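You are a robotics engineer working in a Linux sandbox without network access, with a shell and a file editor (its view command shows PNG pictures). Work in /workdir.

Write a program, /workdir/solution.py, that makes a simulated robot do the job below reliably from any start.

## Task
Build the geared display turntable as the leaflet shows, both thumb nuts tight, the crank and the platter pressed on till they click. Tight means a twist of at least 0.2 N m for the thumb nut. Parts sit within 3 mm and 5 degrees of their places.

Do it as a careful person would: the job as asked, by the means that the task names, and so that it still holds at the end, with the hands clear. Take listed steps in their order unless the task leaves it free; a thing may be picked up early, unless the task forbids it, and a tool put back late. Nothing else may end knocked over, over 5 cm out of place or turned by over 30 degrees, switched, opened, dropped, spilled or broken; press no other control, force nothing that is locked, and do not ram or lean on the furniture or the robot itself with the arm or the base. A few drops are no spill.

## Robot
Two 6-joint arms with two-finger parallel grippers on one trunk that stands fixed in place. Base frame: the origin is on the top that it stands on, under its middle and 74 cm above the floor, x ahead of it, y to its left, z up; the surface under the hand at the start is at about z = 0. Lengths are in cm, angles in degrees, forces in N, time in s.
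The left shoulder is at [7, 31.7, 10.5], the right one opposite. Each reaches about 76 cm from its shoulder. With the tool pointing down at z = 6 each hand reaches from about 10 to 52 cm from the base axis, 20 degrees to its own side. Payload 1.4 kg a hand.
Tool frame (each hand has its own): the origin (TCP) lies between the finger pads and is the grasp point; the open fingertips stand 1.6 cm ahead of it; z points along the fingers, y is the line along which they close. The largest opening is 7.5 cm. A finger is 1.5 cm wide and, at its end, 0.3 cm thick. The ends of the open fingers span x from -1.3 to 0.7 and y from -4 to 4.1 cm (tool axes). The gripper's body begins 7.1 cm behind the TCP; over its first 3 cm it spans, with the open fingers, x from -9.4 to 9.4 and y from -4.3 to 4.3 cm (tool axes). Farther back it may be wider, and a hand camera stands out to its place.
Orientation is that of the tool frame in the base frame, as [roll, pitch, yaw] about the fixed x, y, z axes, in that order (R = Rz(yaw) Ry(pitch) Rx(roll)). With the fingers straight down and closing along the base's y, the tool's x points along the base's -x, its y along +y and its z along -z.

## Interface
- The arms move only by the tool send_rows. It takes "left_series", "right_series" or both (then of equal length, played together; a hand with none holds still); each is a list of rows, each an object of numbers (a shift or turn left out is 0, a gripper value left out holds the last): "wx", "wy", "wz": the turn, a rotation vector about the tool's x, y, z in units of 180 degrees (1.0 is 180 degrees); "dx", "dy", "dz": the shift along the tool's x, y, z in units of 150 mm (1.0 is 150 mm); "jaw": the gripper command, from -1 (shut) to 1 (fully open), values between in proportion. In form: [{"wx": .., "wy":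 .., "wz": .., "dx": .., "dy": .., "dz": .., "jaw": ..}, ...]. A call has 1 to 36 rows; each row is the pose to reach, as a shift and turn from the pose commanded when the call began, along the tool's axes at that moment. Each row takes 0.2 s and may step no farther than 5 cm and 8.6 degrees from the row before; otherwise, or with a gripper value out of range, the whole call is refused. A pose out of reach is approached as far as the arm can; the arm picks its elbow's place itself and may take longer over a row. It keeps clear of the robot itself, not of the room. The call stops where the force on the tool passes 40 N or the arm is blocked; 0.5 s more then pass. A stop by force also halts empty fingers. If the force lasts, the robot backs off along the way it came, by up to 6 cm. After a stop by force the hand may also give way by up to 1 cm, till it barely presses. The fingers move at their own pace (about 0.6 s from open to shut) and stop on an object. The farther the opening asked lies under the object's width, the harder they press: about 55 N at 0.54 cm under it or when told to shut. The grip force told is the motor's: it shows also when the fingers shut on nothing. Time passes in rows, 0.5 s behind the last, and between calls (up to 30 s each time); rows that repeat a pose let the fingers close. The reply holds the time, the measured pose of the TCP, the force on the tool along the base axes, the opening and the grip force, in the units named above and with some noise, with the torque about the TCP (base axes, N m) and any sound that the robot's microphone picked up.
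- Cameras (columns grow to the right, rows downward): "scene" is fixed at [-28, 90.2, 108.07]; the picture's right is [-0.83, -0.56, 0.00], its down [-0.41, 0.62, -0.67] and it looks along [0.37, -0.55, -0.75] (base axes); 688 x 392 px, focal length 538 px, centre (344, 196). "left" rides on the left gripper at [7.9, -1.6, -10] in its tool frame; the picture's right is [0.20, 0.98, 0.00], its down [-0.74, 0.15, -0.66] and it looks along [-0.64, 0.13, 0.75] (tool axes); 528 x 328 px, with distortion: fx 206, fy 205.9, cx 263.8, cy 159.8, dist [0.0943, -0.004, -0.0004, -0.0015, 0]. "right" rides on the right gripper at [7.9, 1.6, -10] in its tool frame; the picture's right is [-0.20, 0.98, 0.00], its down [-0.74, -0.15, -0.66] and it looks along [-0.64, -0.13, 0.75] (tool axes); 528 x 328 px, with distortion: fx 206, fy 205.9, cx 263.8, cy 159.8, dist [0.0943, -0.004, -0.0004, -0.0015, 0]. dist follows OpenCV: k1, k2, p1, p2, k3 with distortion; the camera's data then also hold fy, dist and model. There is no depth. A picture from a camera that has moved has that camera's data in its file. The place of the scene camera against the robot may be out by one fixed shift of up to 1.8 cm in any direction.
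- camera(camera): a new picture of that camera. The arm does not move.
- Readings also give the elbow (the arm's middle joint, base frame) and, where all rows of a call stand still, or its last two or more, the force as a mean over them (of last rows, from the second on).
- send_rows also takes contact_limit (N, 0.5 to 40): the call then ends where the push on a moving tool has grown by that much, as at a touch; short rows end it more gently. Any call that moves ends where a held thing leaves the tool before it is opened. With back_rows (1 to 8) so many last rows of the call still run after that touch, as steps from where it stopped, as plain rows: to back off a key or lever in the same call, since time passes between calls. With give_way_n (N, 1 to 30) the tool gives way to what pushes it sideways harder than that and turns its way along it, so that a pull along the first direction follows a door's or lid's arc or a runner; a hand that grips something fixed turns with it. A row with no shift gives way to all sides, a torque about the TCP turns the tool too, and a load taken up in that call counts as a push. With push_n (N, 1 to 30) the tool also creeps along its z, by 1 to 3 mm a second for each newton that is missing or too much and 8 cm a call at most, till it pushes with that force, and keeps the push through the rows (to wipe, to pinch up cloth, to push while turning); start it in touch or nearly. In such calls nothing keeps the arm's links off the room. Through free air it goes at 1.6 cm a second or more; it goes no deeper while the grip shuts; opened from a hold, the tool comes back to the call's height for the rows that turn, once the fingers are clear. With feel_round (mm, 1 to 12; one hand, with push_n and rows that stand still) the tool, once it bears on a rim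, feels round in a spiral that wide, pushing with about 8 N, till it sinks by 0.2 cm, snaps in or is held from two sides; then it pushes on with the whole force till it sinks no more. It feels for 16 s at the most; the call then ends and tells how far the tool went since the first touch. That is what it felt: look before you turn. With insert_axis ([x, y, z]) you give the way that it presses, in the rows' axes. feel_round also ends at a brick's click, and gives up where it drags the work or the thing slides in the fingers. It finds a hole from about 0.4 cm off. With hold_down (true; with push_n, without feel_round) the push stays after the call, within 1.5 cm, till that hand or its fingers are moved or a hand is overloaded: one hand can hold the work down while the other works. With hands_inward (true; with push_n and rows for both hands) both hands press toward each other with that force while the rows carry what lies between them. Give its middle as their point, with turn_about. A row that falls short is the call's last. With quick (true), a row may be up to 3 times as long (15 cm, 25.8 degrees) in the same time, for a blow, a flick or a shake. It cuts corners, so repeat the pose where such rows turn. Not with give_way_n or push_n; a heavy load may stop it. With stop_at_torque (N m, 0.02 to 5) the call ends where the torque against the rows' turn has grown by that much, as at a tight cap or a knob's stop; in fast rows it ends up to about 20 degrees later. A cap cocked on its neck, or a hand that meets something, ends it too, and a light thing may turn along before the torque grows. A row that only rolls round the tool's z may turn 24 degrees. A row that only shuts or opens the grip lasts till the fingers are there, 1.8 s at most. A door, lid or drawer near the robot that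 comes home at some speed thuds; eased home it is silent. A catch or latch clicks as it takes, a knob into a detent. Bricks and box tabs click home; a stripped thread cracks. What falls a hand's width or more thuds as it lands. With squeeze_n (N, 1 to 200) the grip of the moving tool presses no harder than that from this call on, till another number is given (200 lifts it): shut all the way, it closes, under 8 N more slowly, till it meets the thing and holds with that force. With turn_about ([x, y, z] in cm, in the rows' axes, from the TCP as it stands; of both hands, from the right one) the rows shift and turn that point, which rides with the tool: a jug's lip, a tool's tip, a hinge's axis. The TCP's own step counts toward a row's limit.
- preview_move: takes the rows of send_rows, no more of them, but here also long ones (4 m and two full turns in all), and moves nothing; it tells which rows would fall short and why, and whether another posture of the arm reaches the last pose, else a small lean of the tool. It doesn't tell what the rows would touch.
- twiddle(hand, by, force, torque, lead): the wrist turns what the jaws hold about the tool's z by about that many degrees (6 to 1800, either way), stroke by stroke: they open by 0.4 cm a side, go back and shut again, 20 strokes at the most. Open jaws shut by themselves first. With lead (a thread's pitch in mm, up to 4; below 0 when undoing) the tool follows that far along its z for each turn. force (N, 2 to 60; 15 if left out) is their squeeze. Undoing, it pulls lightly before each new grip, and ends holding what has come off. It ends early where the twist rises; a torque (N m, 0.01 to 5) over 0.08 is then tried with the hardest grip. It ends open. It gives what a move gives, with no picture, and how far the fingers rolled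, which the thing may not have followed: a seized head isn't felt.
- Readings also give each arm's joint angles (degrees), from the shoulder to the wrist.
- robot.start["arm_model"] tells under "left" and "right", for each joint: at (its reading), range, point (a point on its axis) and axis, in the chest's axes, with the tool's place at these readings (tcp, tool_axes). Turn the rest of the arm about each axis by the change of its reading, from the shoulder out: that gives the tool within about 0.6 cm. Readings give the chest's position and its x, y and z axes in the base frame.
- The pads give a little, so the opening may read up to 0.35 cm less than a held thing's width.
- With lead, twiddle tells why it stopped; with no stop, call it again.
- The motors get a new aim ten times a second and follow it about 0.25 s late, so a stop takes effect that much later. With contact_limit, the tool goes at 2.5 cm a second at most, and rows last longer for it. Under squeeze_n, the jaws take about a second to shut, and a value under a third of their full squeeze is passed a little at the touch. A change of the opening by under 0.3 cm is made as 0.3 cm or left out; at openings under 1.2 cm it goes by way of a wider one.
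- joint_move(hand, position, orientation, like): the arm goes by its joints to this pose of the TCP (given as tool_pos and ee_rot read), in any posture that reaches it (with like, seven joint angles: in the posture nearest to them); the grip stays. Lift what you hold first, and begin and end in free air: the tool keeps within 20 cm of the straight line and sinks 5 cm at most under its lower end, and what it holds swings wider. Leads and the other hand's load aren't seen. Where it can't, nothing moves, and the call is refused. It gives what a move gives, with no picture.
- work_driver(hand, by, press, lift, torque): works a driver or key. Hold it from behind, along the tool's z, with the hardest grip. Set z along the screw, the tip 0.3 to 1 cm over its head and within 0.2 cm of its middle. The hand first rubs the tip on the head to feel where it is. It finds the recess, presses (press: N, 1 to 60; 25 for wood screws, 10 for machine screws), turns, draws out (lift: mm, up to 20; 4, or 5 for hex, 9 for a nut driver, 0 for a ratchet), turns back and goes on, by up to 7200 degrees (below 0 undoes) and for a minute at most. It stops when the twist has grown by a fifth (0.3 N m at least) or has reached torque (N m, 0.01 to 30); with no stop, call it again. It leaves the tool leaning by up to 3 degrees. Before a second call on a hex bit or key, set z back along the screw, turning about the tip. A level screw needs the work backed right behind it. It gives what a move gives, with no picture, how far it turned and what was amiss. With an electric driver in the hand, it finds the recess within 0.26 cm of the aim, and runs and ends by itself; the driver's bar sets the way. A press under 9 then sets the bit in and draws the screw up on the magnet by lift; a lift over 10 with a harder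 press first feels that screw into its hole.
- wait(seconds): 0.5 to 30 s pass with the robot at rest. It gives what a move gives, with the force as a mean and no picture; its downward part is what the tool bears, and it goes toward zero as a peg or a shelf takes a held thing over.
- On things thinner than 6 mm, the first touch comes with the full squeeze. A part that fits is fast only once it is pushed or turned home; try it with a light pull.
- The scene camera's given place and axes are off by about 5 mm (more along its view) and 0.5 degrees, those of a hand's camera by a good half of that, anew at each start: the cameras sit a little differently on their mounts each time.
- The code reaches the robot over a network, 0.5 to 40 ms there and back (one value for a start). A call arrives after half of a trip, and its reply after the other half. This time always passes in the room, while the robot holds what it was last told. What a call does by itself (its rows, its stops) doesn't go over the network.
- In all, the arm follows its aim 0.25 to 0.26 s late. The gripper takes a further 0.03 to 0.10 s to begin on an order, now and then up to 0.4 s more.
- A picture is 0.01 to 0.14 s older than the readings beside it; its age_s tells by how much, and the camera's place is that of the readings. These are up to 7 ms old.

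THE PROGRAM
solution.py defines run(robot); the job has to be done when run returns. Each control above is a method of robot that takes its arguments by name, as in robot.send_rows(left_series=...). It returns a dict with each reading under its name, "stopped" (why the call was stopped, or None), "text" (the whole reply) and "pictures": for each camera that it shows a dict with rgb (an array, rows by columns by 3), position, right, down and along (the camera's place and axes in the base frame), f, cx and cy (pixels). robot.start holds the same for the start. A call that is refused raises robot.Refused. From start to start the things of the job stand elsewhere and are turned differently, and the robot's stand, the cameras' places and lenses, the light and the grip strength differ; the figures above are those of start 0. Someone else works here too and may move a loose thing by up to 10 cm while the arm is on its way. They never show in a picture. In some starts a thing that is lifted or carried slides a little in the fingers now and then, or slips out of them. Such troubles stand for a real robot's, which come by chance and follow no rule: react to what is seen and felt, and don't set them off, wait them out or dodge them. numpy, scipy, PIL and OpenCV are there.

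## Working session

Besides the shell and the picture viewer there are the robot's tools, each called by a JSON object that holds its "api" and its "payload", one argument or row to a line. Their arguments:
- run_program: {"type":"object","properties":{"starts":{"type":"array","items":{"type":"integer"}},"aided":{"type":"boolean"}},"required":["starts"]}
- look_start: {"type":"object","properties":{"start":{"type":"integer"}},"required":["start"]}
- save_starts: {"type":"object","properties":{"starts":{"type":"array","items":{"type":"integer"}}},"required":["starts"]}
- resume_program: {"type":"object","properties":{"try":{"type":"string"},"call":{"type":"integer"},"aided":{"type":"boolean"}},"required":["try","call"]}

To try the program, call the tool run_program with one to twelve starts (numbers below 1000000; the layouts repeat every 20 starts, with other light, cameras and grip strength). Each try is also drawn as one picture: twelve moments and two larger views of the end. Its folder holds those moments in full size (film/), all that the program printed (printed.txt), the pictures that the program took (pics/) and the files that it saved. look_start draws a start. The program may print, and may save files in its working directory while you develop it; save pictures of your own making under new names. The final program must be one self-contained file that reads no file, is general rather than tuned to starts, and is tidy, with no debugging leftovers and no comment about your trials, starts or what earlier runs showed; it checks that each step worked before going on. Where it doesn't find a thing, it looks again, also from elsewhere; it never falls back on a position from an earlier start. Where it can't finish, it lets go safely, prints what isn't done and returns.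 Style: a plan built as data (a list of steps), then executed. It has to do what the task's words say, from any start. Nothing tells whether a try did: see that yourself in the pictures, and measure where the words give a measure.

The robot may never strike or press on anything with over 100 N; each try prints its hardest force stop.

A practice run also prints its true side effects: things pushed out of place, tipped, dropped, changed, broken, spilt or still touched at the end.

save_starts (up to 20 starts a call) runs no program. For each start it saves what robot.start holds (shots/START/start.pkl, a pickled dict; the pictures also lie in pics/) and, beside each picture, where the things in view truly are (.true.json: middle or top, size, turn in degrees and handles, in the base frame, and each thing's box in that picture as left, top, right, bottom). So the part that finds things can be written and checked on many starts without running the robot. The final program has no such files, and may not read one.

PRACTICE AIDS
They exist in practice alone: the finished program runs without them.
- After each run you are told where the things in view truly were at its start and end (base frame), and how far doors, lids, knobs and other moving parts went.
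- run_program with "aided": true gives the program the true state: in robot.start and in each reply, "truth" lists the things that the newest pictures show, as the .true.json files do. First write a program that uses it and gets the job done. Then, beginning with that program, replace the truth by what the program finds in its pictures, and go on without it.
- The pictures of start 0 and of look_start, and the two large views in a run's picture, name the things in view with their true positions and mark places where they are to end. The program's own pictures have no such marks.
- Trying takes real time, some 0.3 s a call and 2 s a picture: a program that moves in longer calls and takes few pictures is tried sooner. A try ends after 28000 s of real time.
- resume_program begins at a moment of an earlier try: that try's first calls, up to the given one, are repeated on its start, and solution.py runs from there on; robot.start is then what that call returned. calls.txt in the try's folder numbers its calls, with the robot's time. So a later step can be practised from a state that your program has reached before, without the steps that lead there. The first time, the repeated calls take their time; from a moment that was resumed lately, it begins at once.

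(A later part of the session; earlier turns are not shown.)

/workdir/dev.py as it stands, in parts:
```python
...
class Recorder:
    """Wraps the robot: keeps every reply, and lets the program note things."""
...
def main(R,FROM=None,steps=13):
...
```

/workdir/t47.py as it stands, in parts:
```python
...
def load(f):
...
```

{"api": "run_program", "payload": {
  "starts": [140,141,142,143,144,145,146,147,148,149]
}}

```text
start 140: the program ran to its end; ended at 1210 s after 1071 calls; force stops 0; side effects: none; picture: runs/037_start140/film.png
truly, at the start (base frame, cm): turntable base middle [21.4, 14.0, 2.8], turned -41.0 degrees; axle middle [22.1, 39.8, 3.0], turned -85.0 degrees; axle middle [22.5, 35.8, 3.0], turned -85.0 degrees; axle middle [22.8, 31.8, 3.0], turned -85.0 degrees; small gear middle [31.8, 46.8, 2.4], turned -85.0 degrees; double gear middle [32.3, 40.2, 1.4], turned -85.0 degrees; tall gear middle [33.0, 32.7, 3.0], turned -85.0 degrees; spacer middle [20.5, 42.3, 1.8], turned -108.0 degrees; spacer middle [25.7, 42.5, 1.8], turned -96.0 degrees; bridge middle [21.8, -14.6, 1.7], turned -94.0 degrees; thumb nut middle [26.4, -16.5, 1.2], turned 171.0 degrees; thumb nut middle [27.8, -11.7, 1.2], turned -94.0 degrees; hand crank middle [29.7, -4.8, 1.9], turned 113.0 degrees; platter middle [32.8, -20.5, 2.3], turned -94.0 degrees; platter tray middle [29.0, -15.1, 0.7], turned -94.0 degrees; gear tray middle [28.4, 39.3, 1.0], turned -85.0 degrees
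truly, at the end (base frame, cm): turntable base middle [21.4, 14.0, 2.8], turned -41.0 degrees; small gear middle [18.0, 16.9, 4.1], turned -154.0 degrees; double gear middle [21.0, 14.3, 3.1], turned -159.0 degrees; tall gear middle [24.0, 11.7, 4.7], turned -145.0 degrees; spacer middle [28.1, 8.2, 2.9], turned 104.0 degrees; spacer middle [14.8, 19.8, 2.9], turned 131.0 degrees; bridge middle [21.4, 14.0, 4.4], turned -41.0 degrees; thumb nut middle [14.8, 19.7, 5.9], turned -138.0 degrees; thumb nut middle [27.8, -11.7, 1.2], turned -94.0 degrees; hand crank middle [29.7, -4.8, 1.9], turned 113.0 degrees; gear tray middle [28.7, 39.9, 1.0], turned -85.0 degrees; platter tray middle [29.0, -15.1, 0.7], turned -94.0 degrees; turntable leaflet middle [55.4, 20.1, 13.3], turned -100.0 degrees
red axle: the left hand was stopped: stopped in row 10 (left hand): the held thing left the tool; the commanded pose is now the measured one
first thumb nut: the robot refused a move: row 10 goes too far
first thumb nut: the robot refused a move: row 10 goes too far
first thumb nut: the robot refused a move: row 10 goes too far
first thumb nut: the robot refused a move: row 10 goes too far
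first thumb nut: the robot refused a move: row 10 goes too far
first thumb nut: the robot refused a move: row 10 goes too far
Not done: first thumb nut, second thumb nut, crank, platter.

start 141: the program ran to its end; ended at 2150 s after 1144 calls; force stops 0; side effects: none; picture: runs/037_start141/film.png
truly, at the start (base frame, cm): turntable base middle [25.2, -2.4, 2.8], turned 18.0 degrees; axle middle [23.2, 24.8, 3.0], turned -93.0 degrees; axle middle [23.0, 20.8, 3.0], turned -93.0 degrees; axle middle [22.9, 16.8, 3.0], turned -93.0 degrees; small gear middle [33.7, 30.5, 2.4], turned -93.0 degrees; double gear middle [33.4, 23.8, 1.4], turned -93.0 degrees; tall gear middle [31.6, 13.8, 3.0], turned -34.0 degrees; spacer middle [28.1, 27.4, 1.8], turned -93.0 degrees; spacer middle [24.1, 27.6, 1.8], turned -56.0 degrees; bridge middle [21.6, -28.8, 1.7], turned -88.0 degrees; thumb nut middle [35.5, -26.1, 1.2], turned 97.0 degrees; thumb nut middle [27.2, -25.3, 1.2], turned -88.0 degrees; hand crank middle [33.9, -21.3, 1.9], turned -88.0 degrees; platter middle [30.8, -36.2, 2.3], turned -33.0 degrees; platter tray middle [28.7, -28.5, 0.7], turned -88.0 degrees; gear tray middle [29.4, 23.5, 1.0], turned -93.0 degrees
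truly, at the end (base frame, cm): turntable base middle [25.2, -2.5, 2.8], turned 17.0 degrees; double gear middle [24.7, -2.7, 3.1], turned -143.0 degrees; bridge middle [25.1, -2.5, 4.3], turned 17.0 degrees; thumb nut middle [33.6, 0.1, 5.3], turned 137.0 degrees; thumb nut middle [16.8, -5.1, 5.3], turned -60.0 degrees; hand crank middle [20.9, -3.9, 6.6], turned -42.0 degrees; platter middle [28.5, -1.4, 8.2], turned 83.0 degrees; platter tray middle [28.7, -28.5, 0.7], turned -87.0 degrees; gear tray middle [29.4, 23.5, 1.0], turned -93.0 degrees
platter: the platter is not where it was
The turntable is built.

start 142: the program ran to its end; ended at 1964 s after 1065 calls; force stops 0; side effects: none; picture: runs/037_start142/film.png
truly, at the start (base frame, cm): turntable base middle [23.9, 7.4, 2.8], turned 161.0 degrees; axle middle [22.3, 30.5, 3.0], turned -90.0 degrees; small gear middle [32.5, 36.7, 2.4], turned -90.0 degrees; double gear middle [32.5, 30.0, 1.4], turned -90.0 degrees; tall gear middle [32.5, 22.5, 3.0], turned -90.0 degrees; spacer middle [24.9, 30.3, 1.8], turned -112.0 degrees; spacer middle [26.9, 20.2, 1.8], turned -73.0 degrees; bridge middle [22.3, -22.5, 1.7], turned -90.0 degrees; thumb nut middle [28.1, -14.0, 1.2], turned -90.0 degrees; thumb nut middle [27.1, -23.1, 1.2], turned 85.0 degrees; hand crank middle [35.0, -15.5, 1.9], turned -90.0 degrees; platter middle [36.0, -24.5, 2.3], turned 111.0 degrees; gear tray middle [28.5, 29.5, 1.0], turned -90.0 degrees; platter tray middle [29.5, -22.5, 0.7], turned -90.0 degrees; turntable leaflet middle [55.3, -1.1, 13.3], turned -88.0 degrees
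truly, at the end (base frame, cm): turntable base middle [23.8, 7.4, 2.8], turned 161.0 degrees; thumb nut middle [32.1, 4.5, 5.3], turned -8.0 degrees; gear tray middle [28.5, 29.5, 1.0], turned -90.0 degrees; platter tray middle [29.5, -22.5, 0.7], turned -90.0 degrees
The turntable is built.

start 143: the program ran to its end; ended at 2170 s after 1142 calls; force stops 0; side effects: none; picture: runs/037_start143/film.png
truly, at the start (base frame, cm): turntable base middle [21.7, 5.9, 2.8], turned -90.0 degrees; axle middle [22.3, 30.5, 3.0], turned -90.0 degrees; axle middle [22.3, 26.5, 3.0], turned -90.0 degrees; axle middle [22.3, 22.5, 3.0], turned -90.0 degrees; small gear middle [30.6, 36.4, 2.4], turned -76.0 degrees; double gear middle [32.5, 30.0, 1.4], turned -90.0 degrees; tall gear middle [31.8, 20.6, 3.1], turned -112.0 degrees; spacer middle [26.5, 36.9, 1.8], turned 71.0 degrees; spacer middle [26.9, 31.7, 1.8], turned -158.0 degrees; bridge middle [22.3, -22.5, 1.7], turned -90.0 degrees; thumb nut middle [28.1, -14.0, 1.2], turned -90.0 degrees; thumb nut middle [26.3, -18.1, 1.2], turned -90.0 degrees; hand crank middle [35.0, -15.5, 1.9], turned -90.0 degrees; platter middle [35.4, -31.5, 2.3], turned 52.0 degrees; gear tray middle [28.5, 29.5, 1.0], turned -90.0 degrees; platter tray middle [29.5, -22.5, 0.7], turned -90.0 degrees
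truly, at the end (base frame, cm): turntable base middle [21.7, 5.9, 2.8], turned -90.0 degrees; small gear middle [21.7, 10.4, 4.1], turned -137.0 degrees; double gear middle [21.7, 6.5, 3.1], turned -149.0 degrees; tall gear middle [21.7, 2.5, 4.7], turned -156.0 degrees; spacer middle [21.7, -2.8, 2.8], turned -11.0 degrees; bridge middle [21.7, 6.0, 4.3], turned -90.0 degrees; thumb nut middle [21.7, -2.9, 5.3], turned -69.0 degrees; thumb nut middle [21.7, 14.7, 5.3], turned -61.0 degrees; hand crank middle [21.7, 10.4, 6.6], turned -30.0 degrees; platter middle [21.7, 2.5, 8.2], turned 11.0 degrees; gear tray middle [28.5, 29.5, 1.0], turned -90.0 degrees; platter tray middle [29.5, -22.5, 0.7], turned -90.0 degrees
second thumb nut: the second thumb nut is not where it was
The turntable is built.

start 144: the program ran to its end; ended at 2044 s after 1160 calls; force stops 0; side effects: none; picture: runs/037_start144/film.png
truly, at the start (base frame, cm): turntable base middle [27.7, -11.4, 2.8], turned -174.0 degrees; small gear middle [32.1, 26.1, 2.4], turned -94.0 degrees; double gear middle [31.6, 19.4, 1.4], turned -94.0 degrees; tall gear middle [31.1, 11.9, 3.0], turned -94.0 degrees; spacer middle [23.9, 24.8, 1.8], turned 43.0 degrees; spacer middle [27.4, 26.0, 1.8], turned -169.0 degrees; bridge middle [20.6, -31.4, 1.7], turned -89.0 degrees; thumb nut middle [28.1, -23.0, 1.2], turned 121.0 degrees; thumb nut middle [30.0, -30.3, 1.2], turned -107.0 degrees; hand crank middle [33.3, -24.2, 1.9], turned -89.0 degrees; platter middle [34.5, -39.5, 2.3], turned -25.0 degrees; platter tray middle [27.8, -31.3, 0.7], turned -89.0 degrees; gear tray middle [27.6, 19.2, 1.0], turned -94.0 degrees; turntable leaflet middle [57.4, -8.8,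 13.3], turned -79.0 degrees
truly, at the end (base frame, cm): turntable base middle [27.7, -11.4, 2.8], turned -174.0 degrees; double gear middle [28.2, -11.4, 3.1], turned -132.0 degrees; bridge middle [27.7, -11.4, 4.3], turned -175.0 degrees; thumb nut middle [18.9, -12.3, 5.3], turned 132.0 degrees; thumb nut middle [36.4, -10.5, 5.3], turned -68.0 degrees; hand crank middle [32.1, -11.0, 6.6], turned -65.0 degrees; platter middle [24.2, -11.8, 8.2], turned 25.0 degrees; platter tray middle [27.8, -31.3, 0.7], turned -90.0 degrees; gear tray middle [27.8, 19.1, 1.0], turned -94.0 degrees
The turntable is built.

start 145: the program ran to its end; ended at 1650 s after 1542 calls; force stops 0; side effects: none; picture: runs/037_start145/film.png
truly, at the start (base frame, cm): turntable base middle [22.0, -3.7, 2.8], turned 175.0 degrees; small gear middle [32.5, 26.7, 2.4], turned -90.0 degrees; double gear middle [32.5, 20.0, 1.4], turned -90.0 degrees; tall gear middle [32.5, 12.5, 3.0], turned -90.0 degrees; spacer middle [23.1, 24.1, 1.8], turned 28.0 degrees; spacer middle [25.9, 14.2, 1.8], turned -62.0 degrees; bridge middle [22.6, -33.0, 1.7], turned -83.0 degrees; thumb nut middle [28.5, -30.0, 1.2], turned 70.0 degrees; thumb nut middle [33.2, -20.7, 1.2], turned -49.0 degrees; hand crank middle [35.7, -26.8, 1.9], turned -118.0 degrees; platter middle [34.6, -36.8, 2.3], turned -83.0 degrees; platter tray middle [29.8, -32.2, 0.7], turned -83.0 degrees; gear tray middle [28.5, 19.5, 1.0], turned -90.0 degrees; turntable leaflet middle [54.8, 2.2, 13.3], turned -91.0 degrees
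truly, at the end (base frame, cm): turntable base middle [22.0, -3.7, 2.8], turned 175.0 degrees; axle middle [24.9, 7.5, 2.2], turned -96.0 degrees; small gear middle [32.5, 26.7, 2.4], turned -90.0 degrees; double gear middle [32.5, 20.0, 1.4], turned -90.0 degrees; tall gear middle [32.5, 12.5, 3.0], turned -90.0 degrees; spacer middle [23.1, 24.1, 1.8], turned 28.0 degrees; spacer middle [25.9, 14.2, 1.8], turned -63.0 degrees; bridge middle [22.6, -33.0, 1.7], turned -83.0 degrees; thumb nut middle [28.5, -30.0, 1.2], turned 70.0 degrees; thumb nut middle [33.2, -20.7, 1.2], turned -49.0 degrees; hand crank middle [35.7, -26.8, 1.9], turned -118.0 degrees; platter middle [34.6, -36.8, 2.3], turned -83.0 degrees; platter tray middle [29.8, -32.2, 0.7], turned -83.0 degrees; gear tray middle [28.5, 19.5, 1.0], turned -90.0 degrees
yellow axle: the yellow axle does not go on
yellow axle: the yellow axle does not go on
yellow axle: the yellow axle does not go on
yellow axle: the yellow axle does not go on
yellow axle: the yellow axle does not go on
yellow axle: the yellow axle does not go on
Not done: yellow axle, blue axle, yellow gear, red gear, blue gear, first spacer, second spacer, bridge, first thumb nut, second thumb nut, crank, platter.

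start 146: the program ran to its end; ended at 1957 s after 1056 calls; force stops 0; side effects: none; picture: runs/037_start146/film.png
truly, at the start (base frame, cm): turntable base middle [23.7, 13.2, 2.8], turned -9.0 degrees; axle middle [23.0, 40.5, 3.0], turned -85.0 degrees; axle middle [23.4, 36.5, 3.0], turned -85.0 degrees; axle middle [23.7, 32.5, 3.0], turned -85.0 degrees; small gear middle [22.0, 46.0, 2.4], turned 155.0 degrees; double gear middle [33.2, 40.9, 1.4], turned -85.0 degrees; tall gear middle [33.9, 33.5, 3.0], turned -85.0 degrees; spacer middle [27.2, 42.7, 1.8], turned 34.0 degrees; spacer middle [28.1, 37.0, 1.8], turned -85.0 degrees; bridge middle [22.2, -15.0, 1.7], turned -96.0 degrees; thumb nut middle [28.8, -7.2, 1.2], turned -96.0 degrees; thumb nut middle [28.3, -12.4, 1.2], turned -96.0 degrees; hand crank middle [35.7, -12.9, 1.9], turned 20.0 degrees; platter middle [33.0, -21.4, 2.3], turned -96.0 degrees; gear tray middle [29.2, 40.1, 1.0], turned -85.0 degrees; platter tray middle [29.3, -15.8, 0.7], turned -96.0 degrees
truly, at the end (base frame, cm): turntable base middle [23.7, 13.2, 2.8], turned -9.0 degrees; small gear middle [19.3, 13.9, 4.1], turned 51.0 degrees; double gear middle [23.2, 13.3, 3.1], turned -152.0 degrees; tall gear middle [27.1, 12.6, 4.7], turned -127.0 degrees; spacer middle [32.4, 11.7, 2.8], turned -60.0 degrees; spacer middle [15.0, 14.6, 2.8], turned -124.0 degrees; bridge middle [23.7, 13.1, 4.3], turned -10.0 degrees; thumb nut middle [32.4, 11.8, 5.3], turned -52.0 degrees; thumb nut middle [15.0, 14.6, 5.3], turned -14.0 degrees; hand crank middle [19.3, 13.9, 6.6], turned 26.0 degrees; platter middle [27.1, 12.6, 8.2], turned -47.0 degrees; gear tray middle [29.2, 40.1, 1.0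], turned -84.0 degrees; platter tray middle [29.3, -15.8, 0.7], turned -96.0 degrees
The turntable is built.

start 147: the program ran to its end; ended at 2082 s after 1161 calls; force stops 0; side effects: none; picture: runs/037_start147/film.png
truly, at the start (base frame, cm): turntable base middle [25.0, 1.6, 2.8], turned 40.0 degrees; small gear middle [31.6, 36.6, 2.4], turned -92.0 degrees; double gear middle [31.4, 29.9, 1.4], turned -92.0 degrees; tall gear middle [31.2, 22.4, 3.0], turned -92.0 degrees; spacer middle [25.2, 36.9, 1.8], turned -56.0 degrees; spacer middle [25.9, 26.6, 1.8], turned -92.0 degrees; bridge middle [22.3, -22.5, 1.7], turned -90.0 degrees; thumb nut middle [28.1, -14.0, 1.2], turned -90.0 degrees; thumb nut middle [29.5, -19.5, 1.2], turned 37.0 degrees; hand crank middle [35.0, -15.5, 1.9], turned -90.0 degrees; platter middle [31.7, -29.7, 2.3], turned -68.0 degrees; gear tray middle [27.4, 29.6, 1.0], turned -92.0 degrees; platter tray middle [29.5, -22.5, 0.7], turned -90.0 degrees; turntable leaflet middle [56.0, 3.8, 13.3], turned -98.0 degrees
truly, at the end (base frame, cm): turntable base middle [24.9, 1.6, 2.8], turned 39.0 degrees; double gear middle [24.5, 1.4, 3.1], turned -151.0 degrees; tall gear middle [27.6, 3.8, 4.7], turned -121.0 degrees; bridge middle [25.0, 1.6, 4.3], turned 39.0 degrees; thumb nut middle [18.1, -3.9, 5.3], turned 53.0 degrees; hand crank middle [21.4, -1.2, 6.6], turned -21.0 degrees; platter middle [27.6, 3.8, 8.2], turned -8.0 degrees; gear tray middle [27.5, 29.6, 1.0], turned -92.0 degrees; platter tray middle [29.5, -22.5, 0.7], turned -90.0 degrees
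The turntable is built.

start 148: the program ran to its end; ended at 2119 s after 1151 calls; force stops 0; side effects: none; picture: runs/037_start148/film.png
truly, at the start (base frame, cm): turntable base middle [27.5, 4.0, 2.8], turned 172.0 degrees; small gear middle [34.0, 37.4, 2.4], turned -90.0 degrees; double gear middle [33.9, 30.7, 1.4], turned -90.0 degrees; tall gear middle [33.9, 23.2, 3.0], turned -90.0 degrees; spacer middle [28.9, 35.8, 1.8], turned 82.0 degrees; spacer middle [26.4, 29.0, 1.8], turned 30.0 degrees; bridge middle [19.6, -24.5, 1.7], turned -95.0 degrees; thumb nut middle [28.7, -15.9, 1.2], turned 170.0 degrees; thumb nut middle [28.3, -23.4, 1.2], turned -35.0 degrees; hand crank middle [34.2, -15.5, 1.9], turned -139.0 degrees; platter middle [30.4, -30.7, 2.3], turned -95.0 degrees; gear tray middle [29.9, 30.2, 1.0], turned -90.0 degrees; platter tray middle [26.7, -25.1, 0.7], turned -95.0 degrees; turntable leaflet middle [56.8, -1.4, 13.3], turned -83.0 degrees
truly, at the end (base frame, cm): turntable base middle [27.4, 4.0, 2.8], turned 172.0 degrees; double gear middle [27.9, 3.9, 3.1], turned -143.0 degrees; bridge middle [27.4, 4.0, 4.3], turned 171.0 degrees; thumb nut middle [18.7, 5.3, 5.3], turned 111.0 degrees; thumb nut middle [36.1, 2.7, 5.3], turned -35.0 degrees; hand crank middle [31.9, 3.3, 6.6], turned -89.0 degrees; platter middle [24.0, 4.5, 8.2], turned -32.0 degrees; gear tray middle [30.0, 30.3, 1.0], turned -90.0 degrees; platter tray middle [26.7, -25.1, 0.7], turned -95.0 degrees
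bridge: the robot refused a move: row 10 goes too far
crank: the crank is not where it was
The turntable is built.

start 149: the program ran to its end; ended at 2284 s after 1261 calls; force stops 0; side effects: none; picture: runs/037_start149/film.png
truly, at the start (base frame, cm): turntable base middle [15.5, 4.4, 2.8], turned 74.0 degrees; axle middle [17.3, 30.5, 3.0], turned -90.0 degrees; axle middle [17.3, 26.5, 3.0], turned -90.0 degrees; axle middle [17.3, 22.5, 3.0], turned -90.0 degrees; small gear middle [27.5, 36.7, 2.4], turned -90.0 degrees; double gear middle [27.5, 30.0, 1.4], turned -90.0 degrees; tall gear middle [27.5, 22.5, 3.0], turned -90.0 degrees; spacer middle [22.7, 36.7, 1.8], turned -176.0 degrees; spacer middle [21.9, 30.1, 1.8], turned -150.0 degrees; bridge middle [17.3, -22.5, 1.7], turned -90.0 degrees; thumb nut middle [23.1, -14.0, 1.2], turned -90.0 degrees; thumb nut middle [23.1, -19.2, 1.2], turned -90.0 degrees; hand crank middle [31.4, -19.5, 1.9], turned -104.0 degrees; platter middle [25.3, -31.5, 2.3], turned 19.0 degrees; gear tray middle [23.5, 29.5, 1.0], turned -90.0 degrees; platter tray middle [24.5, -22.5, 0.7], turned -90.0 degrees
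truly, at the end (base frame, cm): turntable base middle [15.5, 4.5, 2.8], turned 74.0 degrees; small gear middle [14.2, 0.2, 4.1], turned 173.0 degrees; double gear middle [15.4, 4.0, 3.1], turned -160.0 degrees; tall gear middle [16.4, 7.8, 4.7], turned -144.0 degrees; spacer middle [13.1, -3.9, 2.8], turned 100.0 degrees; bridge middle [15.5, 4.5, 4.3], turned 74.0 degrees; thumb nut middle [13.0, -4.0, 5.3], turned -81.0 degrees; thumb nut middle [17.9, 13.0, 5.3], turned -58.0 degrees; hand crank middle [14.2, 0.2, 6.6], turned -48.0 degrees; platter middle [16.4, 7.8, 8.2], turned 65.0 degrees; gear tray middle [23.5, 29.5, 1.0], turned -90.0 degrees; platter tray middle [24.4, -22.3, 0.7], turned -90.0 degrees; turntable leaflet middle [51.3, 10.3, 13.3], turned -101.0 degrees
crank: the crank is not where it was
The turntable is built.
```

View /workdir/runs/037_start145/film.png

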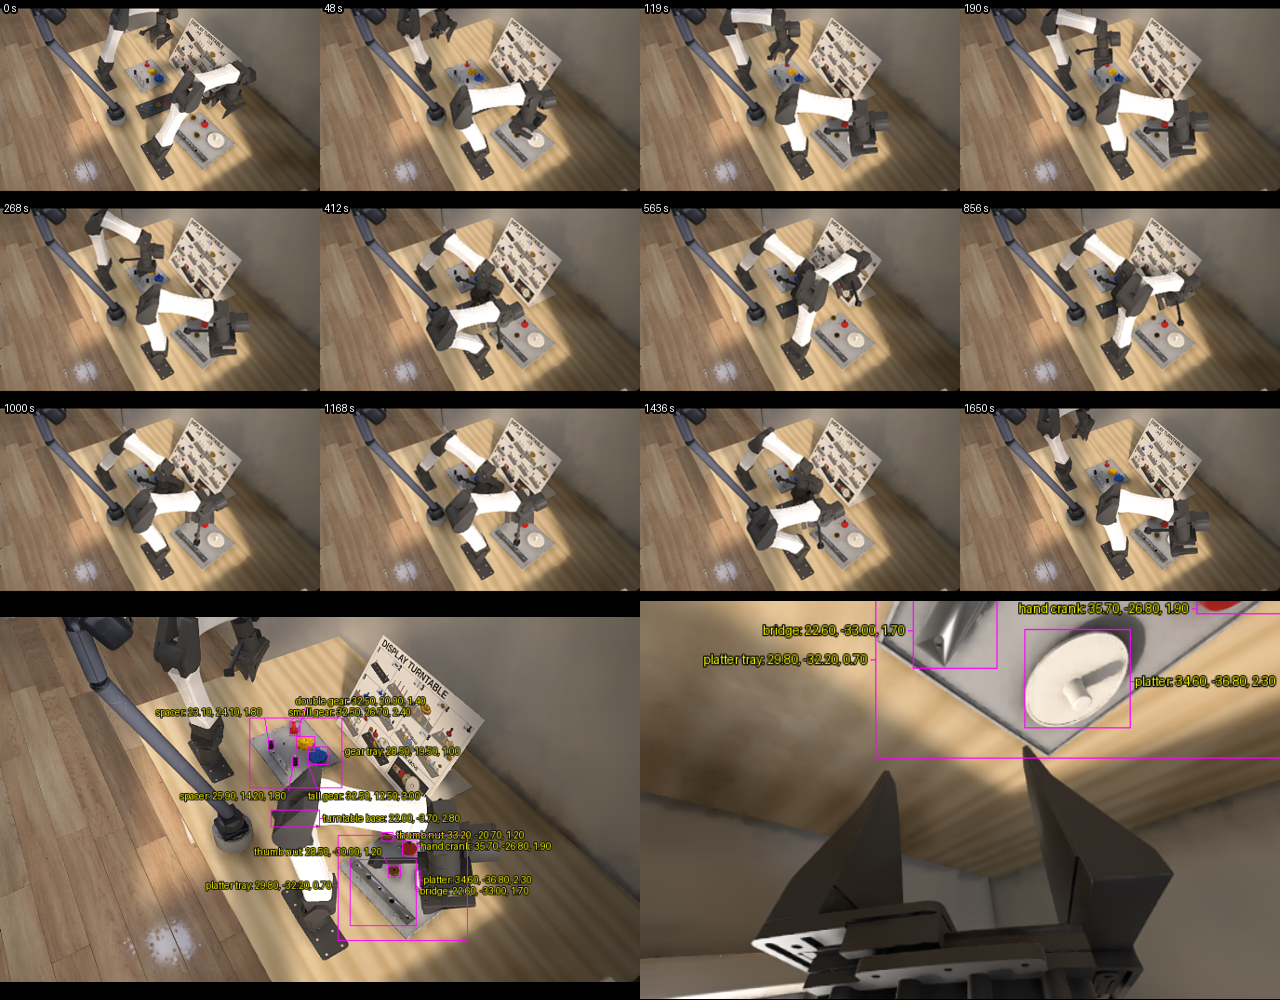

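```bash
cd /workdir; ls runs/037_start145 runs/037_start145/pics | head -20; ls runs/037_start145/pics | wc -l; sed -n '60,200p' runs/037_start145/calls.txt | cut -c1-150 | head -60; grep -n -i "refus\|too far" runs/037_start140/calls.txt runs/037_start148/calls.txt | cut -c1-250 | head
```

```text
runs/037_start145:
calls.txt
film
film.png
pics
printed.txt
solution.py

runs/037_start145/pics:
000_left.json
000_left.png
000_right.json
000_right.png
000_scene.json
000_scene.png
005_left.json
005_left.png
008_left.json
008_left.png
011_left.json
596
60 193.5 s send_rows
61 193.5 s camera
62 196.2 s send_rows
63 196.2 s camera
64 197.7 s send_rows
65 198.6 s send_rows
66 199.9 s send_rows
67 201.7 s send_rows
68 206.3 s send_rows
69 206.3 s camera
70 208.6 s send_rows
71 217.4 s send_rows
72 217.5 s camera
73 218.0 s camera
74 220.6 s send_rows
75 221.6 s send_rows
76 222.5 s send_rows
77 223.4 s send_rows
78 224.4 s send_rows
79 225.3 s send_rows
80 225.3 s camera
81 225.7 s camera
82 227.0 s send_rows
83 228.0 s send_rows
84 228.9 s send_rows
85 229.8 s send_rows
86 230.8 s send_rows
87 231.7 s send_rows
88 232.7 s send_rows
89 232.7 s camera
90 233.0 s camera
91 234.2 s send_rows
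92 234.2 s camera
93 234.6 s camera
94 235.7 s send_rows
95 236.6 s send_rows
96 237.8 s send_rows
97 238.7 s send_rows
98 238.7 s camera
99 239.1 s camera
100 241.1 s send_rows
101 242.0 s send_rows
102 242.0 s camera
103 242.4 s camera
104 243.5 s send_rows
105 244.6 s send_rows
106 246.6 s send_rows
107 246.6 s camera
108 247.0 s camera
109 248.6 s send_rows
110 254.8 s send_rows
111 259.0 s send_rows
112 259.0 s camera
113 260.5 s send_rows
114 262.0 s send_rows
115 262.0 s camera
116 264.1 s send_rows
117 264.2 s camera
118 265.3 s send_rows
119 266.6 s send_rows
```

```bash
cd /workdir && ls runs/037_start145/pics/*.png | sed 's/.*\///' | sed -n '35,110p' | tr '\n' ' '; cat runs/037_start145/pics/072_*.json | head -40; sed -n '1,5p' runs/037_start140/calls.txt; tail -60 runs/037_start140/calls.txt | tr '\n' ';'
```

```text
1002_left.png 1015_right.png 1016_left.png 102_right.png 1032_right.png 1033_left.png 1035_right.png 1036_left.png 103_left.png 1050_right.png 1051_left.png 1053_right.png 1054_left.png 1058_right.png 1059_left.png 1061_right.png 1062_left.png 1076_right.png 1077_left.png 1091_right.png 1092_left.png 1106_right.png 1107_left.png 1126_right.png 1127_left.png 112_right.png 1136_left.png 1139_right.png 113_left.png 1140_left.png 1154_right.png 1155_left.png 115_right.png 116_left.png 1170_right.png 1171_left.png 1185_right.png 1186_left.png 1200_right.png 1201_left.png 1217_right.png 1218_left.png 121_right.png 1220_right.png 1221_left.png 122_left.png 1235_right.png 1236_left.png 1250_right.png 1251_left.png 1264_right.png 1265_left.png 126_right.png 127_left.png 1281_right.png 1282_left.png 1284_right.png 1285_left.png 1298_right.png 1299_left.png 1304_right.png 1305_left.png 1318_right.png 1319_left.png 131_right.png 1329_right.png 132_left.png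 1330_left.png 1332_right.png 1333_left.png 1336_right.png 1337_left.png 1347_right.png 1348_left.png 1352_right.png 1353_left.png 1 4.4 s send_rows
2 8.0 s send_rows
3 11.1 s send_rows
4 11.1 s camera
5 15.3 s send_rows
1006 1176.6 s preview_move;1007 1176.7 s preview_move;1008 1176.8 s preview_move;1009 1176.8 s preview_move;1010 1177.0 s preview_move;1011 1177.1 s preview_move;1012 1178.1 s send_rows;1013 1179.1 s send_rows;1014 1180.2 s send_rows;1015 1181.2 s send_rows;1016 1182.2 s send_rows;1017 1183.3 s send_rows;1018 1187.6 s preview_move;1019 1187.7 s preview_move;1020 1187.8 s preview_move;1021 1187.9 s preview_move;1022 1188.0 s preview_move;1023 1188.1 s preview_move;1024 1188.2 s preview_move;1025 1188.3 s preview_move;1026 1188.3 s preview_move;1027 1188.4 s preview_move;1028 1188.5 s preview_move;1029 1188.6 s preview_move;1030 1188.7 s preview_move;1031 1188.8 s preview_move;1032 1188.9 s preview_move;1033 1189.0 s preview_move;1034 1189.1 s preview_move;1035 1189.2 s preview_move;1036 1189.2 s preview_move;1037 1189.3 s preview_move;1038 1189.4 s preview_move;1039 1189.5 s preview_move;1040 1189.6 s preview_move;1041 1189.7 s preview_move;1042 1189.8 s preview_move;1043 1189.9 s preview_move;1044 1190.0 s preview_move;1045 1190.1 s preview_move;1046 1190.2 s preview_move;1047 1190.3 s preview_move;1048 1190.3 s preview_move;1049 1190.5 s preview_move;1050 1190.5 s preview_move;1051 1190.6 s preview_move;1052 1190.7 s preview_move;1053 1191.8 s send_rows;1054 1192.7 s send_rows;1055 1193.9 s send_rows;1056 1195.0 s send_rows;1057 1195.9 s send_rows;1058 1197.1 s send_rows;1059 1198.3 s send_rows;1060 1199.2 s send_rows;1061 1200.2 s send_rows;1062 1201.1 s send_rows;1063 1202.1 s send_rows;1064 1203.0 s send_rows;1065 1210.4 s send_rows;cat: 'runs/037_start145/pics/072_*.json':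 No such file or directory
```

```bash
cd /workdir && python - <<'E'
import glob,re,cv2,numpy as np
fs=sorted(glob.glob('runs/037_start145/pics/*.png'),key=lambda f:int(f.split('/')[-1].split('_')[0]))
print([f.split('/')[-1][:-4] for f in fs[35:80]])
E
```

```text
['112_right', '113_left', '115_right', '116_left', '121_right', '122_left', '126_right', '127_left', '131_right', '132_left', '137_left', '140_left', '142_left', '148_left', '152_right', '153_left', '159_right', '160_left', '164_right', '165_left', '169_right', '170_left', '175_right', '176_left', '184_right', '185_left', '187_right', '188_left', '203_right', '204_left', '219_right', '220_left', '235_right', '236_left', '254_right', '255_left', '257_right', '258_left', '272_right', '273_left', '288_right', '289_left', '304_right', '305_left', '322_right']
```

```bash
cd /workdir && python - <<'E'
import cv2,numpy as np
d='runs/037_start145/pics/'
rows=[]
for a,b in (('159_right','160_left'),('175_right','176_left'),('184_right','185_left')):
    rows.append(np.hstack([cv2.resize(cv2.imread(d+n+'.png'),None,fx=1.5,fy=1.5,interpolation=cv2.INTER_CUBIC) for n in (a,b)]))
cv2.imwrite('v/m145.png',np.vstack(rows))
E
```

```text
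(no output)
```

View /workdir/v/m145.png

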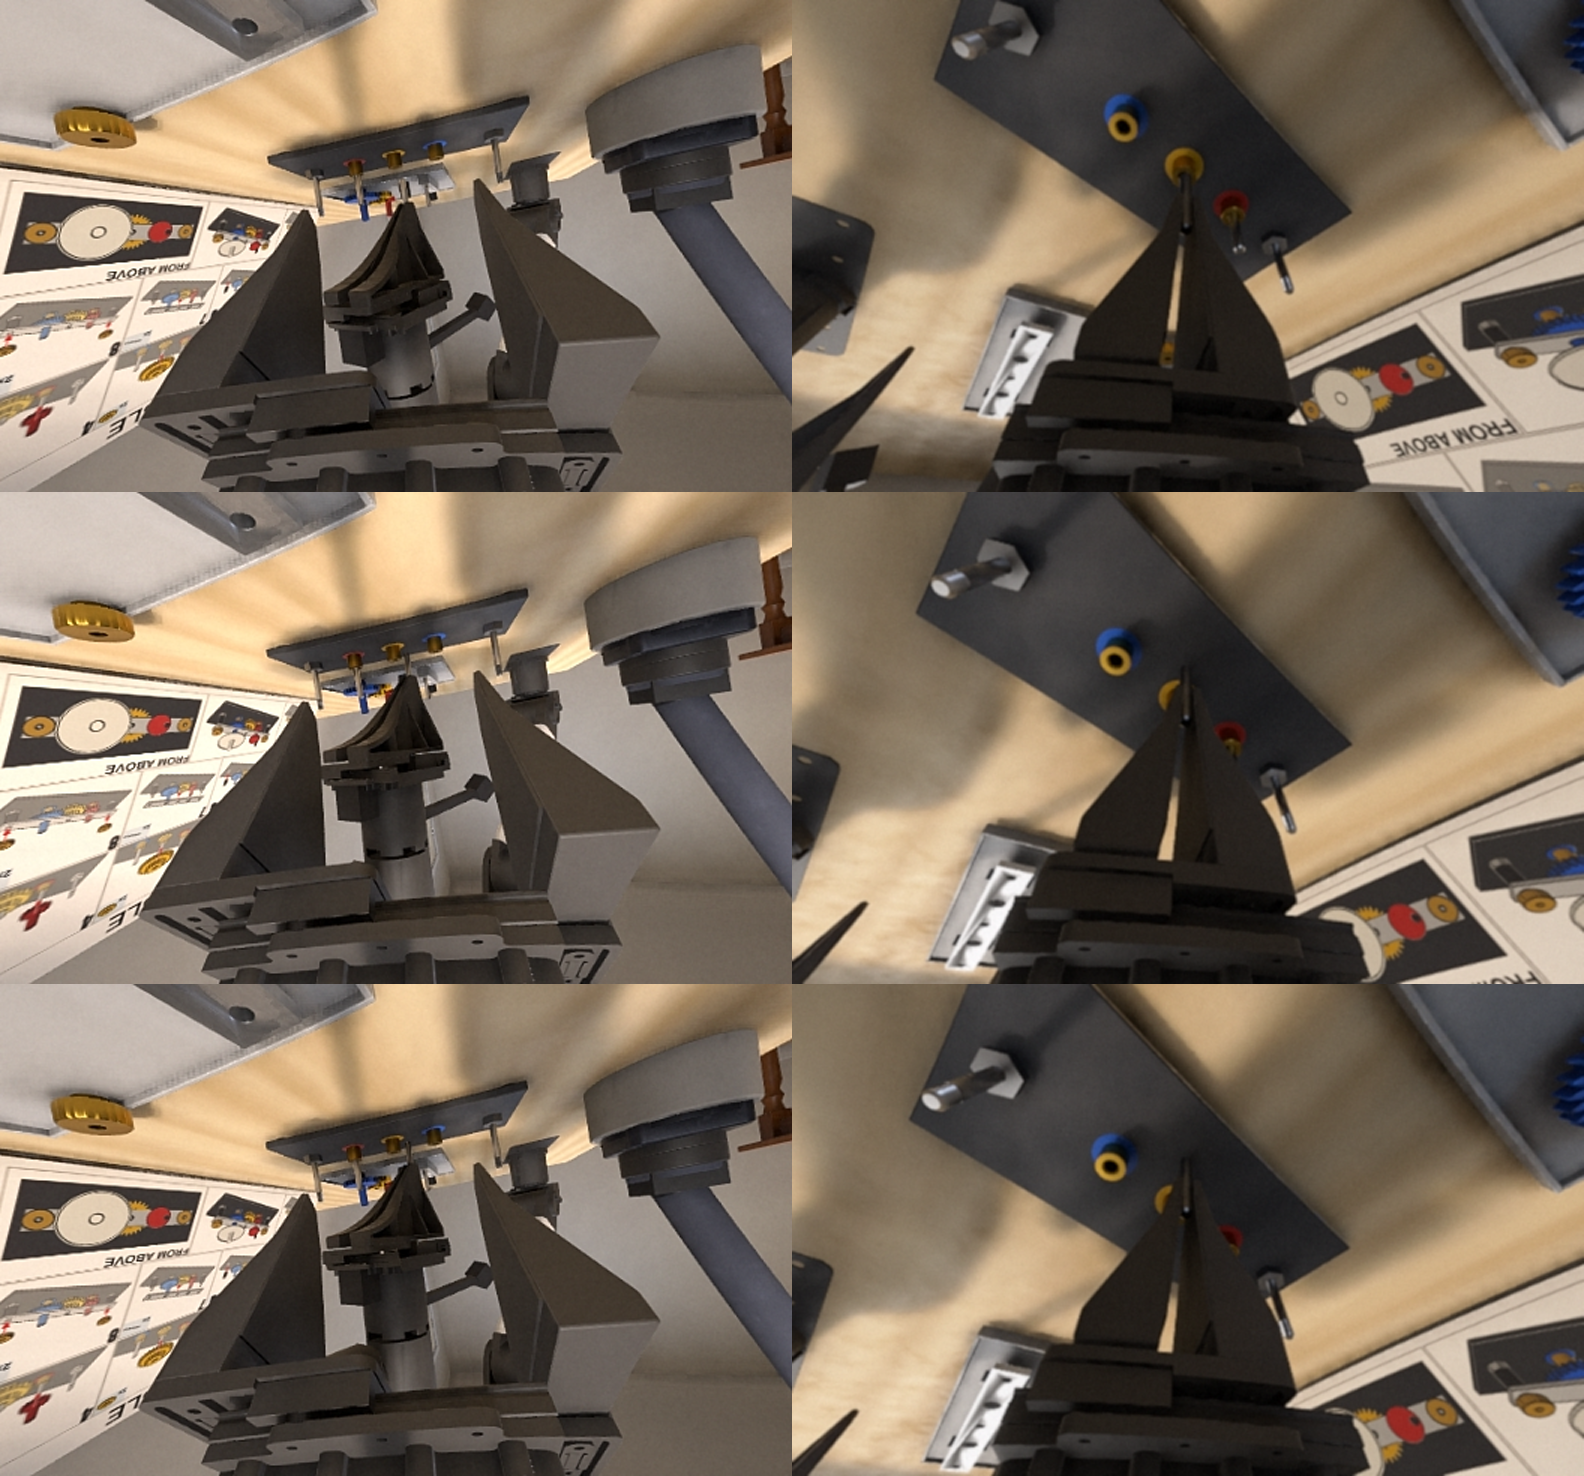

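```bash
cd /workdir && cat > solution.py <<'E'
import sys; sys.path.insert(0,'/workdir')
import dev,core
core.ATTEMPTS=2
def run(robot): dev.main(dev.Recorder(robot),steps=3)
E
```

```text
(no output)
```

{"api": "run_program", "payload": {
  "starts": [145],
  "aided": true
}}

```text
start 145: the program ran to its end; ended at 418 s after 227 calls; force stops 0; side effects: none; picture: runs/038_start145/film.png
truly, at the start (base frame, cm): turntable base middle [22.0, -3.7, 2.8], turned 175.0 degrees; small gear middle [32.5, 26.7, 2.4], turned -90.0 degrees; double gear middle [32.5, 20.0, 1.4], turned -90.0 degrees; tall gear middle [32.5, 12.5, 3.0], turned -90.0 degrees; spacer middle [23.1, 24.1, 1.8], turned 28.0 degrees; spacer middle [25.9, 14.2, 1.8], turned -62.0 degrees; bridge middle [22.6, -33.0, 1.7], turned -83.0 degrees; thumb nut middle [28.5, -30.0, 1.2], turned 70.0 degrees; thumb nut middle [33.2, -20.7, 1.2], turned -49.0 degrees; hand crank middle [35.7, -26.8, 1.9], turned -118.0 degrees; platter middle [34.6, -36.8, 2.3], turned -83.0 degrees; platter tray middle [29.8, -32.2, 0.7], turned -83.0 degrees; gear tray middle [28.5, 19.5, 1.0], turned -90.0 degrees; turntable leaflet middle [54.8, 2.2, 13.3], turned -91.0 degrees
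truly, at the end (base frame, cm): turntable base middle [22.0, -3.7, 2.8], turned 175.0 degrees; axle middle [26.5, -4.1, 3.1], turned -119.0 degrees; axle middle [22.5, -3.7, 3.1], turned -114.0 degrees; axle middle [18.5, -3.4, 3.1], turned -114.0 degrees; small gear middle [32.5, 26.7, 2.4], turned -90.0 degrees; double gear middle [32.5, 20.0, 1.4], turned -90.0 degrees; tall gear middle [32.5, 12.5, 3.0], turned -90.0 degrees; spacer middle [23.1, 24.1, 1.8], turned 28.0 degrees; spacer middle [25.9, 14.2, 1.8], turned -62.0 degrees; bridge middle [22.6, -33.0, 1.7], turned -83.0 degrees; thumb nut middle [28.5, -30.0, 1.2], turned 70.0 degrees; thumb nut middle [33.2, -20.7, 1.2], turned -49.0 degrees; hand crank middle [35.7, -26.8, 1.9], turned -118.0 degrees; platter middle [34.6, -36.8, 2.3], turned -83.0 degrees; platter tray middle [29.8, -32.2, 0.7], turned -83.0 degrees; gear tray middle [28.5, 19.5, 1.0], turned -90.0 degrees
END 227 471 100
```

```bash
cd /workdir && cat runs/038_start145/log.txt | cut -c1-170; cat runs/037_start145/pics/160_left.json; python - <<'E'
import glob,json,numpy as np
for run in ('037','038'):
    fs=sorted(glob.glob(f'runs/{run}_start145/pics/*_left.json'),key=lambda f:int(f.split('/')[-1].split('_')[0]))
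    for f in fs:
        n=int(f.split('/')[-1].split('_')[0])
        if 125<n<210:
            j=json.load(open(f)); print(run,n,j['position'],j['along'])
E
```

```text
surveyed 54 []
STEP 0 red axle 54 178 55
    leeway 56 1.5 [30.45, -6.85, 128.41, 56.87, 90.91, 3.4]
  grip 2 ('left', [0.0, 0.0, 2.6], 0, -28.61, -58.06)
   stands 58 True [22.03, 21.25, 0.75] 0.23 err [-0.28, 0.75, -0.11]
   stands 61 True [21.96, 21.19, 0.74] 0.61 err [-0.36, 0.67, -0.12]
   stands 63 True [21.95, 21.14, 0.76] 0.57 err [-0.37, 0.62, -0.1]
  pick 56 66 0.46
  post 70 True [22.01, -20.2, 8.85]
   held 72 2 0.65 [-4.7, 0.21, 4.49] 0.23 err [-0.06, 0.02, 0.13] tilt 0.0 [-0.0, 0.02, 3.99] *
   held 79 2 0.64 [-4.66, 0.09, 2.91] 1.21 err [-0.01, 0.06, 0.05] tilt 1.0 [0.03, 0.02, 4.04] 
   held 83 2 0.60 [-4.65, 0.01, 2.73] 0.73 err [-0.01, -0.0, 0.07] tilt 1.0 [0.02, 0.01, 4.01] 
   held 87 2 0.57 [-4.57, 0.05, 2.66] 0.5 err [-0.04, 0.03, 0.1] tilt 1.0 [0.02, 0.02, 3.99] 
   held 93 2 0.54 [-4.53, 0.04, 1.49] 0.61 err [-0.03, 0.05, 0.13] tilt 1.0 [-0.02, 0.01, 3.97] 
  enter 77 93 [-4.53, 0.04, 1.49] 0.61 err [-0.03, 0.05, 0.13] tilt 1.0
   held 97 2 0.54 [-4.53, 0.06, 1.02] 0.39 err [-0.02, 0.06, 0.06] tilt 0.0 [-0.02, 0.01, 3.97] 
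  lower 93 97 [-4.53, 0.06, 1.02] 0.39 err [-0.02, 0.06, 0.06] tilt 0.0
  let_go 97 102 [-4.54, 0.01, 1.01] 0.9 err [-0.02, -0.03, 0.05] tilt 0.0
STEP 1 yellow axle 102 264 69
  grip 2 ('left', [0.0, 0.0, 2.6], 0, -38.72, -63.38)
   stands 106 True [21.92, 17.19, 0.77] 0.09 err [-0.38, 0.7, -0.09]
   stands 109 True [21.91, 17.16, 0.77] 0.19 err [-0.4, 0.66, -0.09]
   stands 111 True [21.89, 17.13, 0.78] 0.18 err [-0.41, 0.64, -0.08]
  pick 103 115 0.46
  post 119 True [19.68, -20.13, 8.99]
   held 121 2 0.68 [-0.51, -0.09, 4.12] 0.64 err [0.01, -0.06, 0.16] tilt 0.0 [0.11, 0.03, 4.15] *
   held 128 2 0.69 [-0.52, 0.24, 2.92] 1.17 err [0.01, 0.04, 0.06] tilt 1.0 [0.13, 0.02, 4.17] 
   held 134 2 0.61 [-0.59, 0.03, 2.71] 0.87 err [0.02, -0.05, 0.15] tilt 0.0 [0.1, 0.02, 4.14] 
   held 139 2 0.55 [-0.59, 0.09, 2.74] 0.96 err [0.03, 0.01, 0.18] tilt 0.0 [0.1, 0.01, 4.14] 
   held 143 2 0.66 [-0.46, -0.05, 2.37] 1.25 err [0.05, -0.16, -0.09] tilt 0.0 [0.29, 0.0, 4.38] *
   held 155 2 0.55 [-0.42, -0.15, 1.69] 0.37 err [0.08, -0.22, -0.17] tilt 1.0 [0.27, 0.01, 4.39] 
  enter 126 155 [-0.42, -0.15, 1.69] 0.37 err [0.08, -0.22, -0.17] tilt 1.0
   held 161 2 0.48 [-0.4, -0.15, 0.9] 0.63 err [0.08, -0.19, -0.16] tilt 2.0 [0.27, 0.0, 4.39] 
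  lower 155 161 [-0.4, -0.15, 0.9] 0.63 err [0.08, -0.19, -0.16] tilt 2.0
  let_go 161 166 [-0.45, -0.12, 1.07] 1.52 err [-0.0, -0.04, 0.11] tilt 0.0
STEP 2 blue axle 166 364 84
  grip 2 ('left', [0.0, 0.0, 2.6], 0, -46.43, -68.99)
   stands 170 True [21.99, 13.15, 0.77] 0.05 err [-0.31, 0.65, -0.09]
   stands 173 True [21.98, 13.1, 0.77] 0.1 err [-0.33, 0.6, -0.09]
   stands 175 True [21.95, 13.03, 0.76] 0.36 err [-0.35, 0.55, -0.1]
  pick 167 179 0.48
  post 183 True [35.41, -16.12, 8.91]
   held 185 2 0.76 [3.54, -0.28, 4.21] 0.51 err [0.0, 0.04, 0.05] tilt 1.0 [0.05, 0.02, 4.11] *
   held 190 2 0.79 [3.48, 0.23, 2.98] 1.23 err [0.0, -0.02, 0.12] tilt 1.0 [0.07, 0.03, 4.11] 
   held 205 2 0.72 [3.54, 0.02, 2.59] 0.18 err [0.02, 0.0, 0.13] tilt 0.0 [0.06, 0.03, 4.08] 
   held 208 2 0.72 [3.5, 0.01, 2.6] 0.23 err [-0.02, -0.0, 0.14] tilt 0.0 [0.06, 0.03, 4.08] 
   held 211 2 0.70 [3.46, 0.06, 2.52] 0.29 err [-0.05, 0.04, 0.06] tilt 0.0 [0.06, 0.03, 4.11] 
   held 216 2 0.56 [3.5, 0.02, 1.68] 1.01 err [-0.04, 0.04, 0.12] tilt 1.0 [0.07, 0.02, 4.1] 
  enter 188 216 [3.5, 0.02, 1.68] 1.01 err [-0.04, 0.04, 0.12] tilt 1.0
   held 220 2 0.52 [3.52, 0.0, 1.15] 1.31 err [-0.02, 0.04, 0.19] tilt 1.0 [0.1, 0.01, 3.95] *
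  lower 216 220 [3.52, 0.0, 1.15] 1.31 err [-0.02, 0.04, 0.19] tilt 1.0
  let_go 220 225 [3.51, -0.02, 0.99] 0.71 err [-0.02, -0.01, 0.03] tilt 0.0
{"position": [15.97, 2.2, 17.36], "right": [0.7563, 0.6543, 0.002], "down": [0.4732, -0.549, 0.689], "along": [0.4519, -0.5201, -0.7248], "f": 206.0, "cx": 263.8, "cy": 159.8, "fy": 205.9, "dist": [0.0943, -0.004, -0.0004, -0.0015, 0], "model": "radial", "age_s": 0.067}037 127 [19.91, 0.73, 14.88] [0.4848, -0.4741, -0.7349]
037 132 [19.95, 0.75, 17.81] [0.4848, -0.4745, -0.7347]
037 137 [14.61, 19.26, 19.99] [0.6219, -0.2785, -0.7318]
037 140 [14.6, 19.31, 17.45] [0.6221, -0.2776, -0.7321]
037 142 [14.53, 19.33, 14.51] [0.6237, -0.2783, -0.7304]
037 148 [15.99, 2.62, 22.22] [0.4847, -0.5984, -0.638]
037 153 [16.4, 1.45, 18.2] [0.4479, -0.5192, -0.7279]
037 160 [15.97, 2.2, 17.36] [0.4519, -0.5201, -0.7248]
037 165 [15.86, 2.29, 16.74] [0.4495, -0.4936, -0.7446]
037 170 [16.0, 1.99, 16.98] [0.4317, -0.4528, -0.7801]
037 176 [15.87, 2.37, 15.98] [0.4323, -0.4517, -0.7805]
037 185 [15.69, 2.8, 15.37] [0.4304, -0.4505, -0.7821]
037 188 [15.7, 2.85, 15.9] [0.4301, -0.4484, -0.7836]
037 204 [15.73, 2.88, 15.56] [0.4141, -0.4359, -0.7991]
038 126 [20.03, 0.87, 17.65] [0.4792, -0.484, -0.7322]
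038 131 [14.5, 19.28, 20.02] [0.621, -0.2741, -0.7343]
038 135 [14.66, 19.24, 17.4] [0.6219, -0.2759, -0.7328]
038 137 [14.49, 19.22, 14.52] [0.6212, -0.2785, -0.7324]
038 143 [15.97, 2.47, 22.34] [0.49, -0.6097, -0.623]
038 148 [16.31, 1.69, 17.92] [0.4516, -0.5197, -0.7252]
038 155 [16.42, 1.6, 16.84] [0.4498, -0.5336, -0.7162]
038 162 [16.73, 1.84, 16.59] [0.4268, -0.5409, -0.7248]
038 167 [16.66, 1.77, 16.58] [0.4303, -0.5389, -0.7241]
038 171 [16.68, 1.72, 16.45] [0.4322, -0.534, -0.7267]
038 184 [16.61, 1.54, 15.92] [0.4367, -0.5157, -0.7371]
038 190 [16.59, 1.3, 15.22] [0.4316, -0.5052, -0.7474]
038 196 [16.66, 1.35, 18.12] [0.4307, -0.5011, -0.7506]
038 200 [14.84, 16.27, 20.13] [0.5827, -0.3535, -0.7317]
038 203 [14.93, 16.2, 17.42] [0.5787, -0.3646, -0.7295]
038 206 [14.84, 16.11, 14.31] [0.5801, -0.3663, -0.7275]
```

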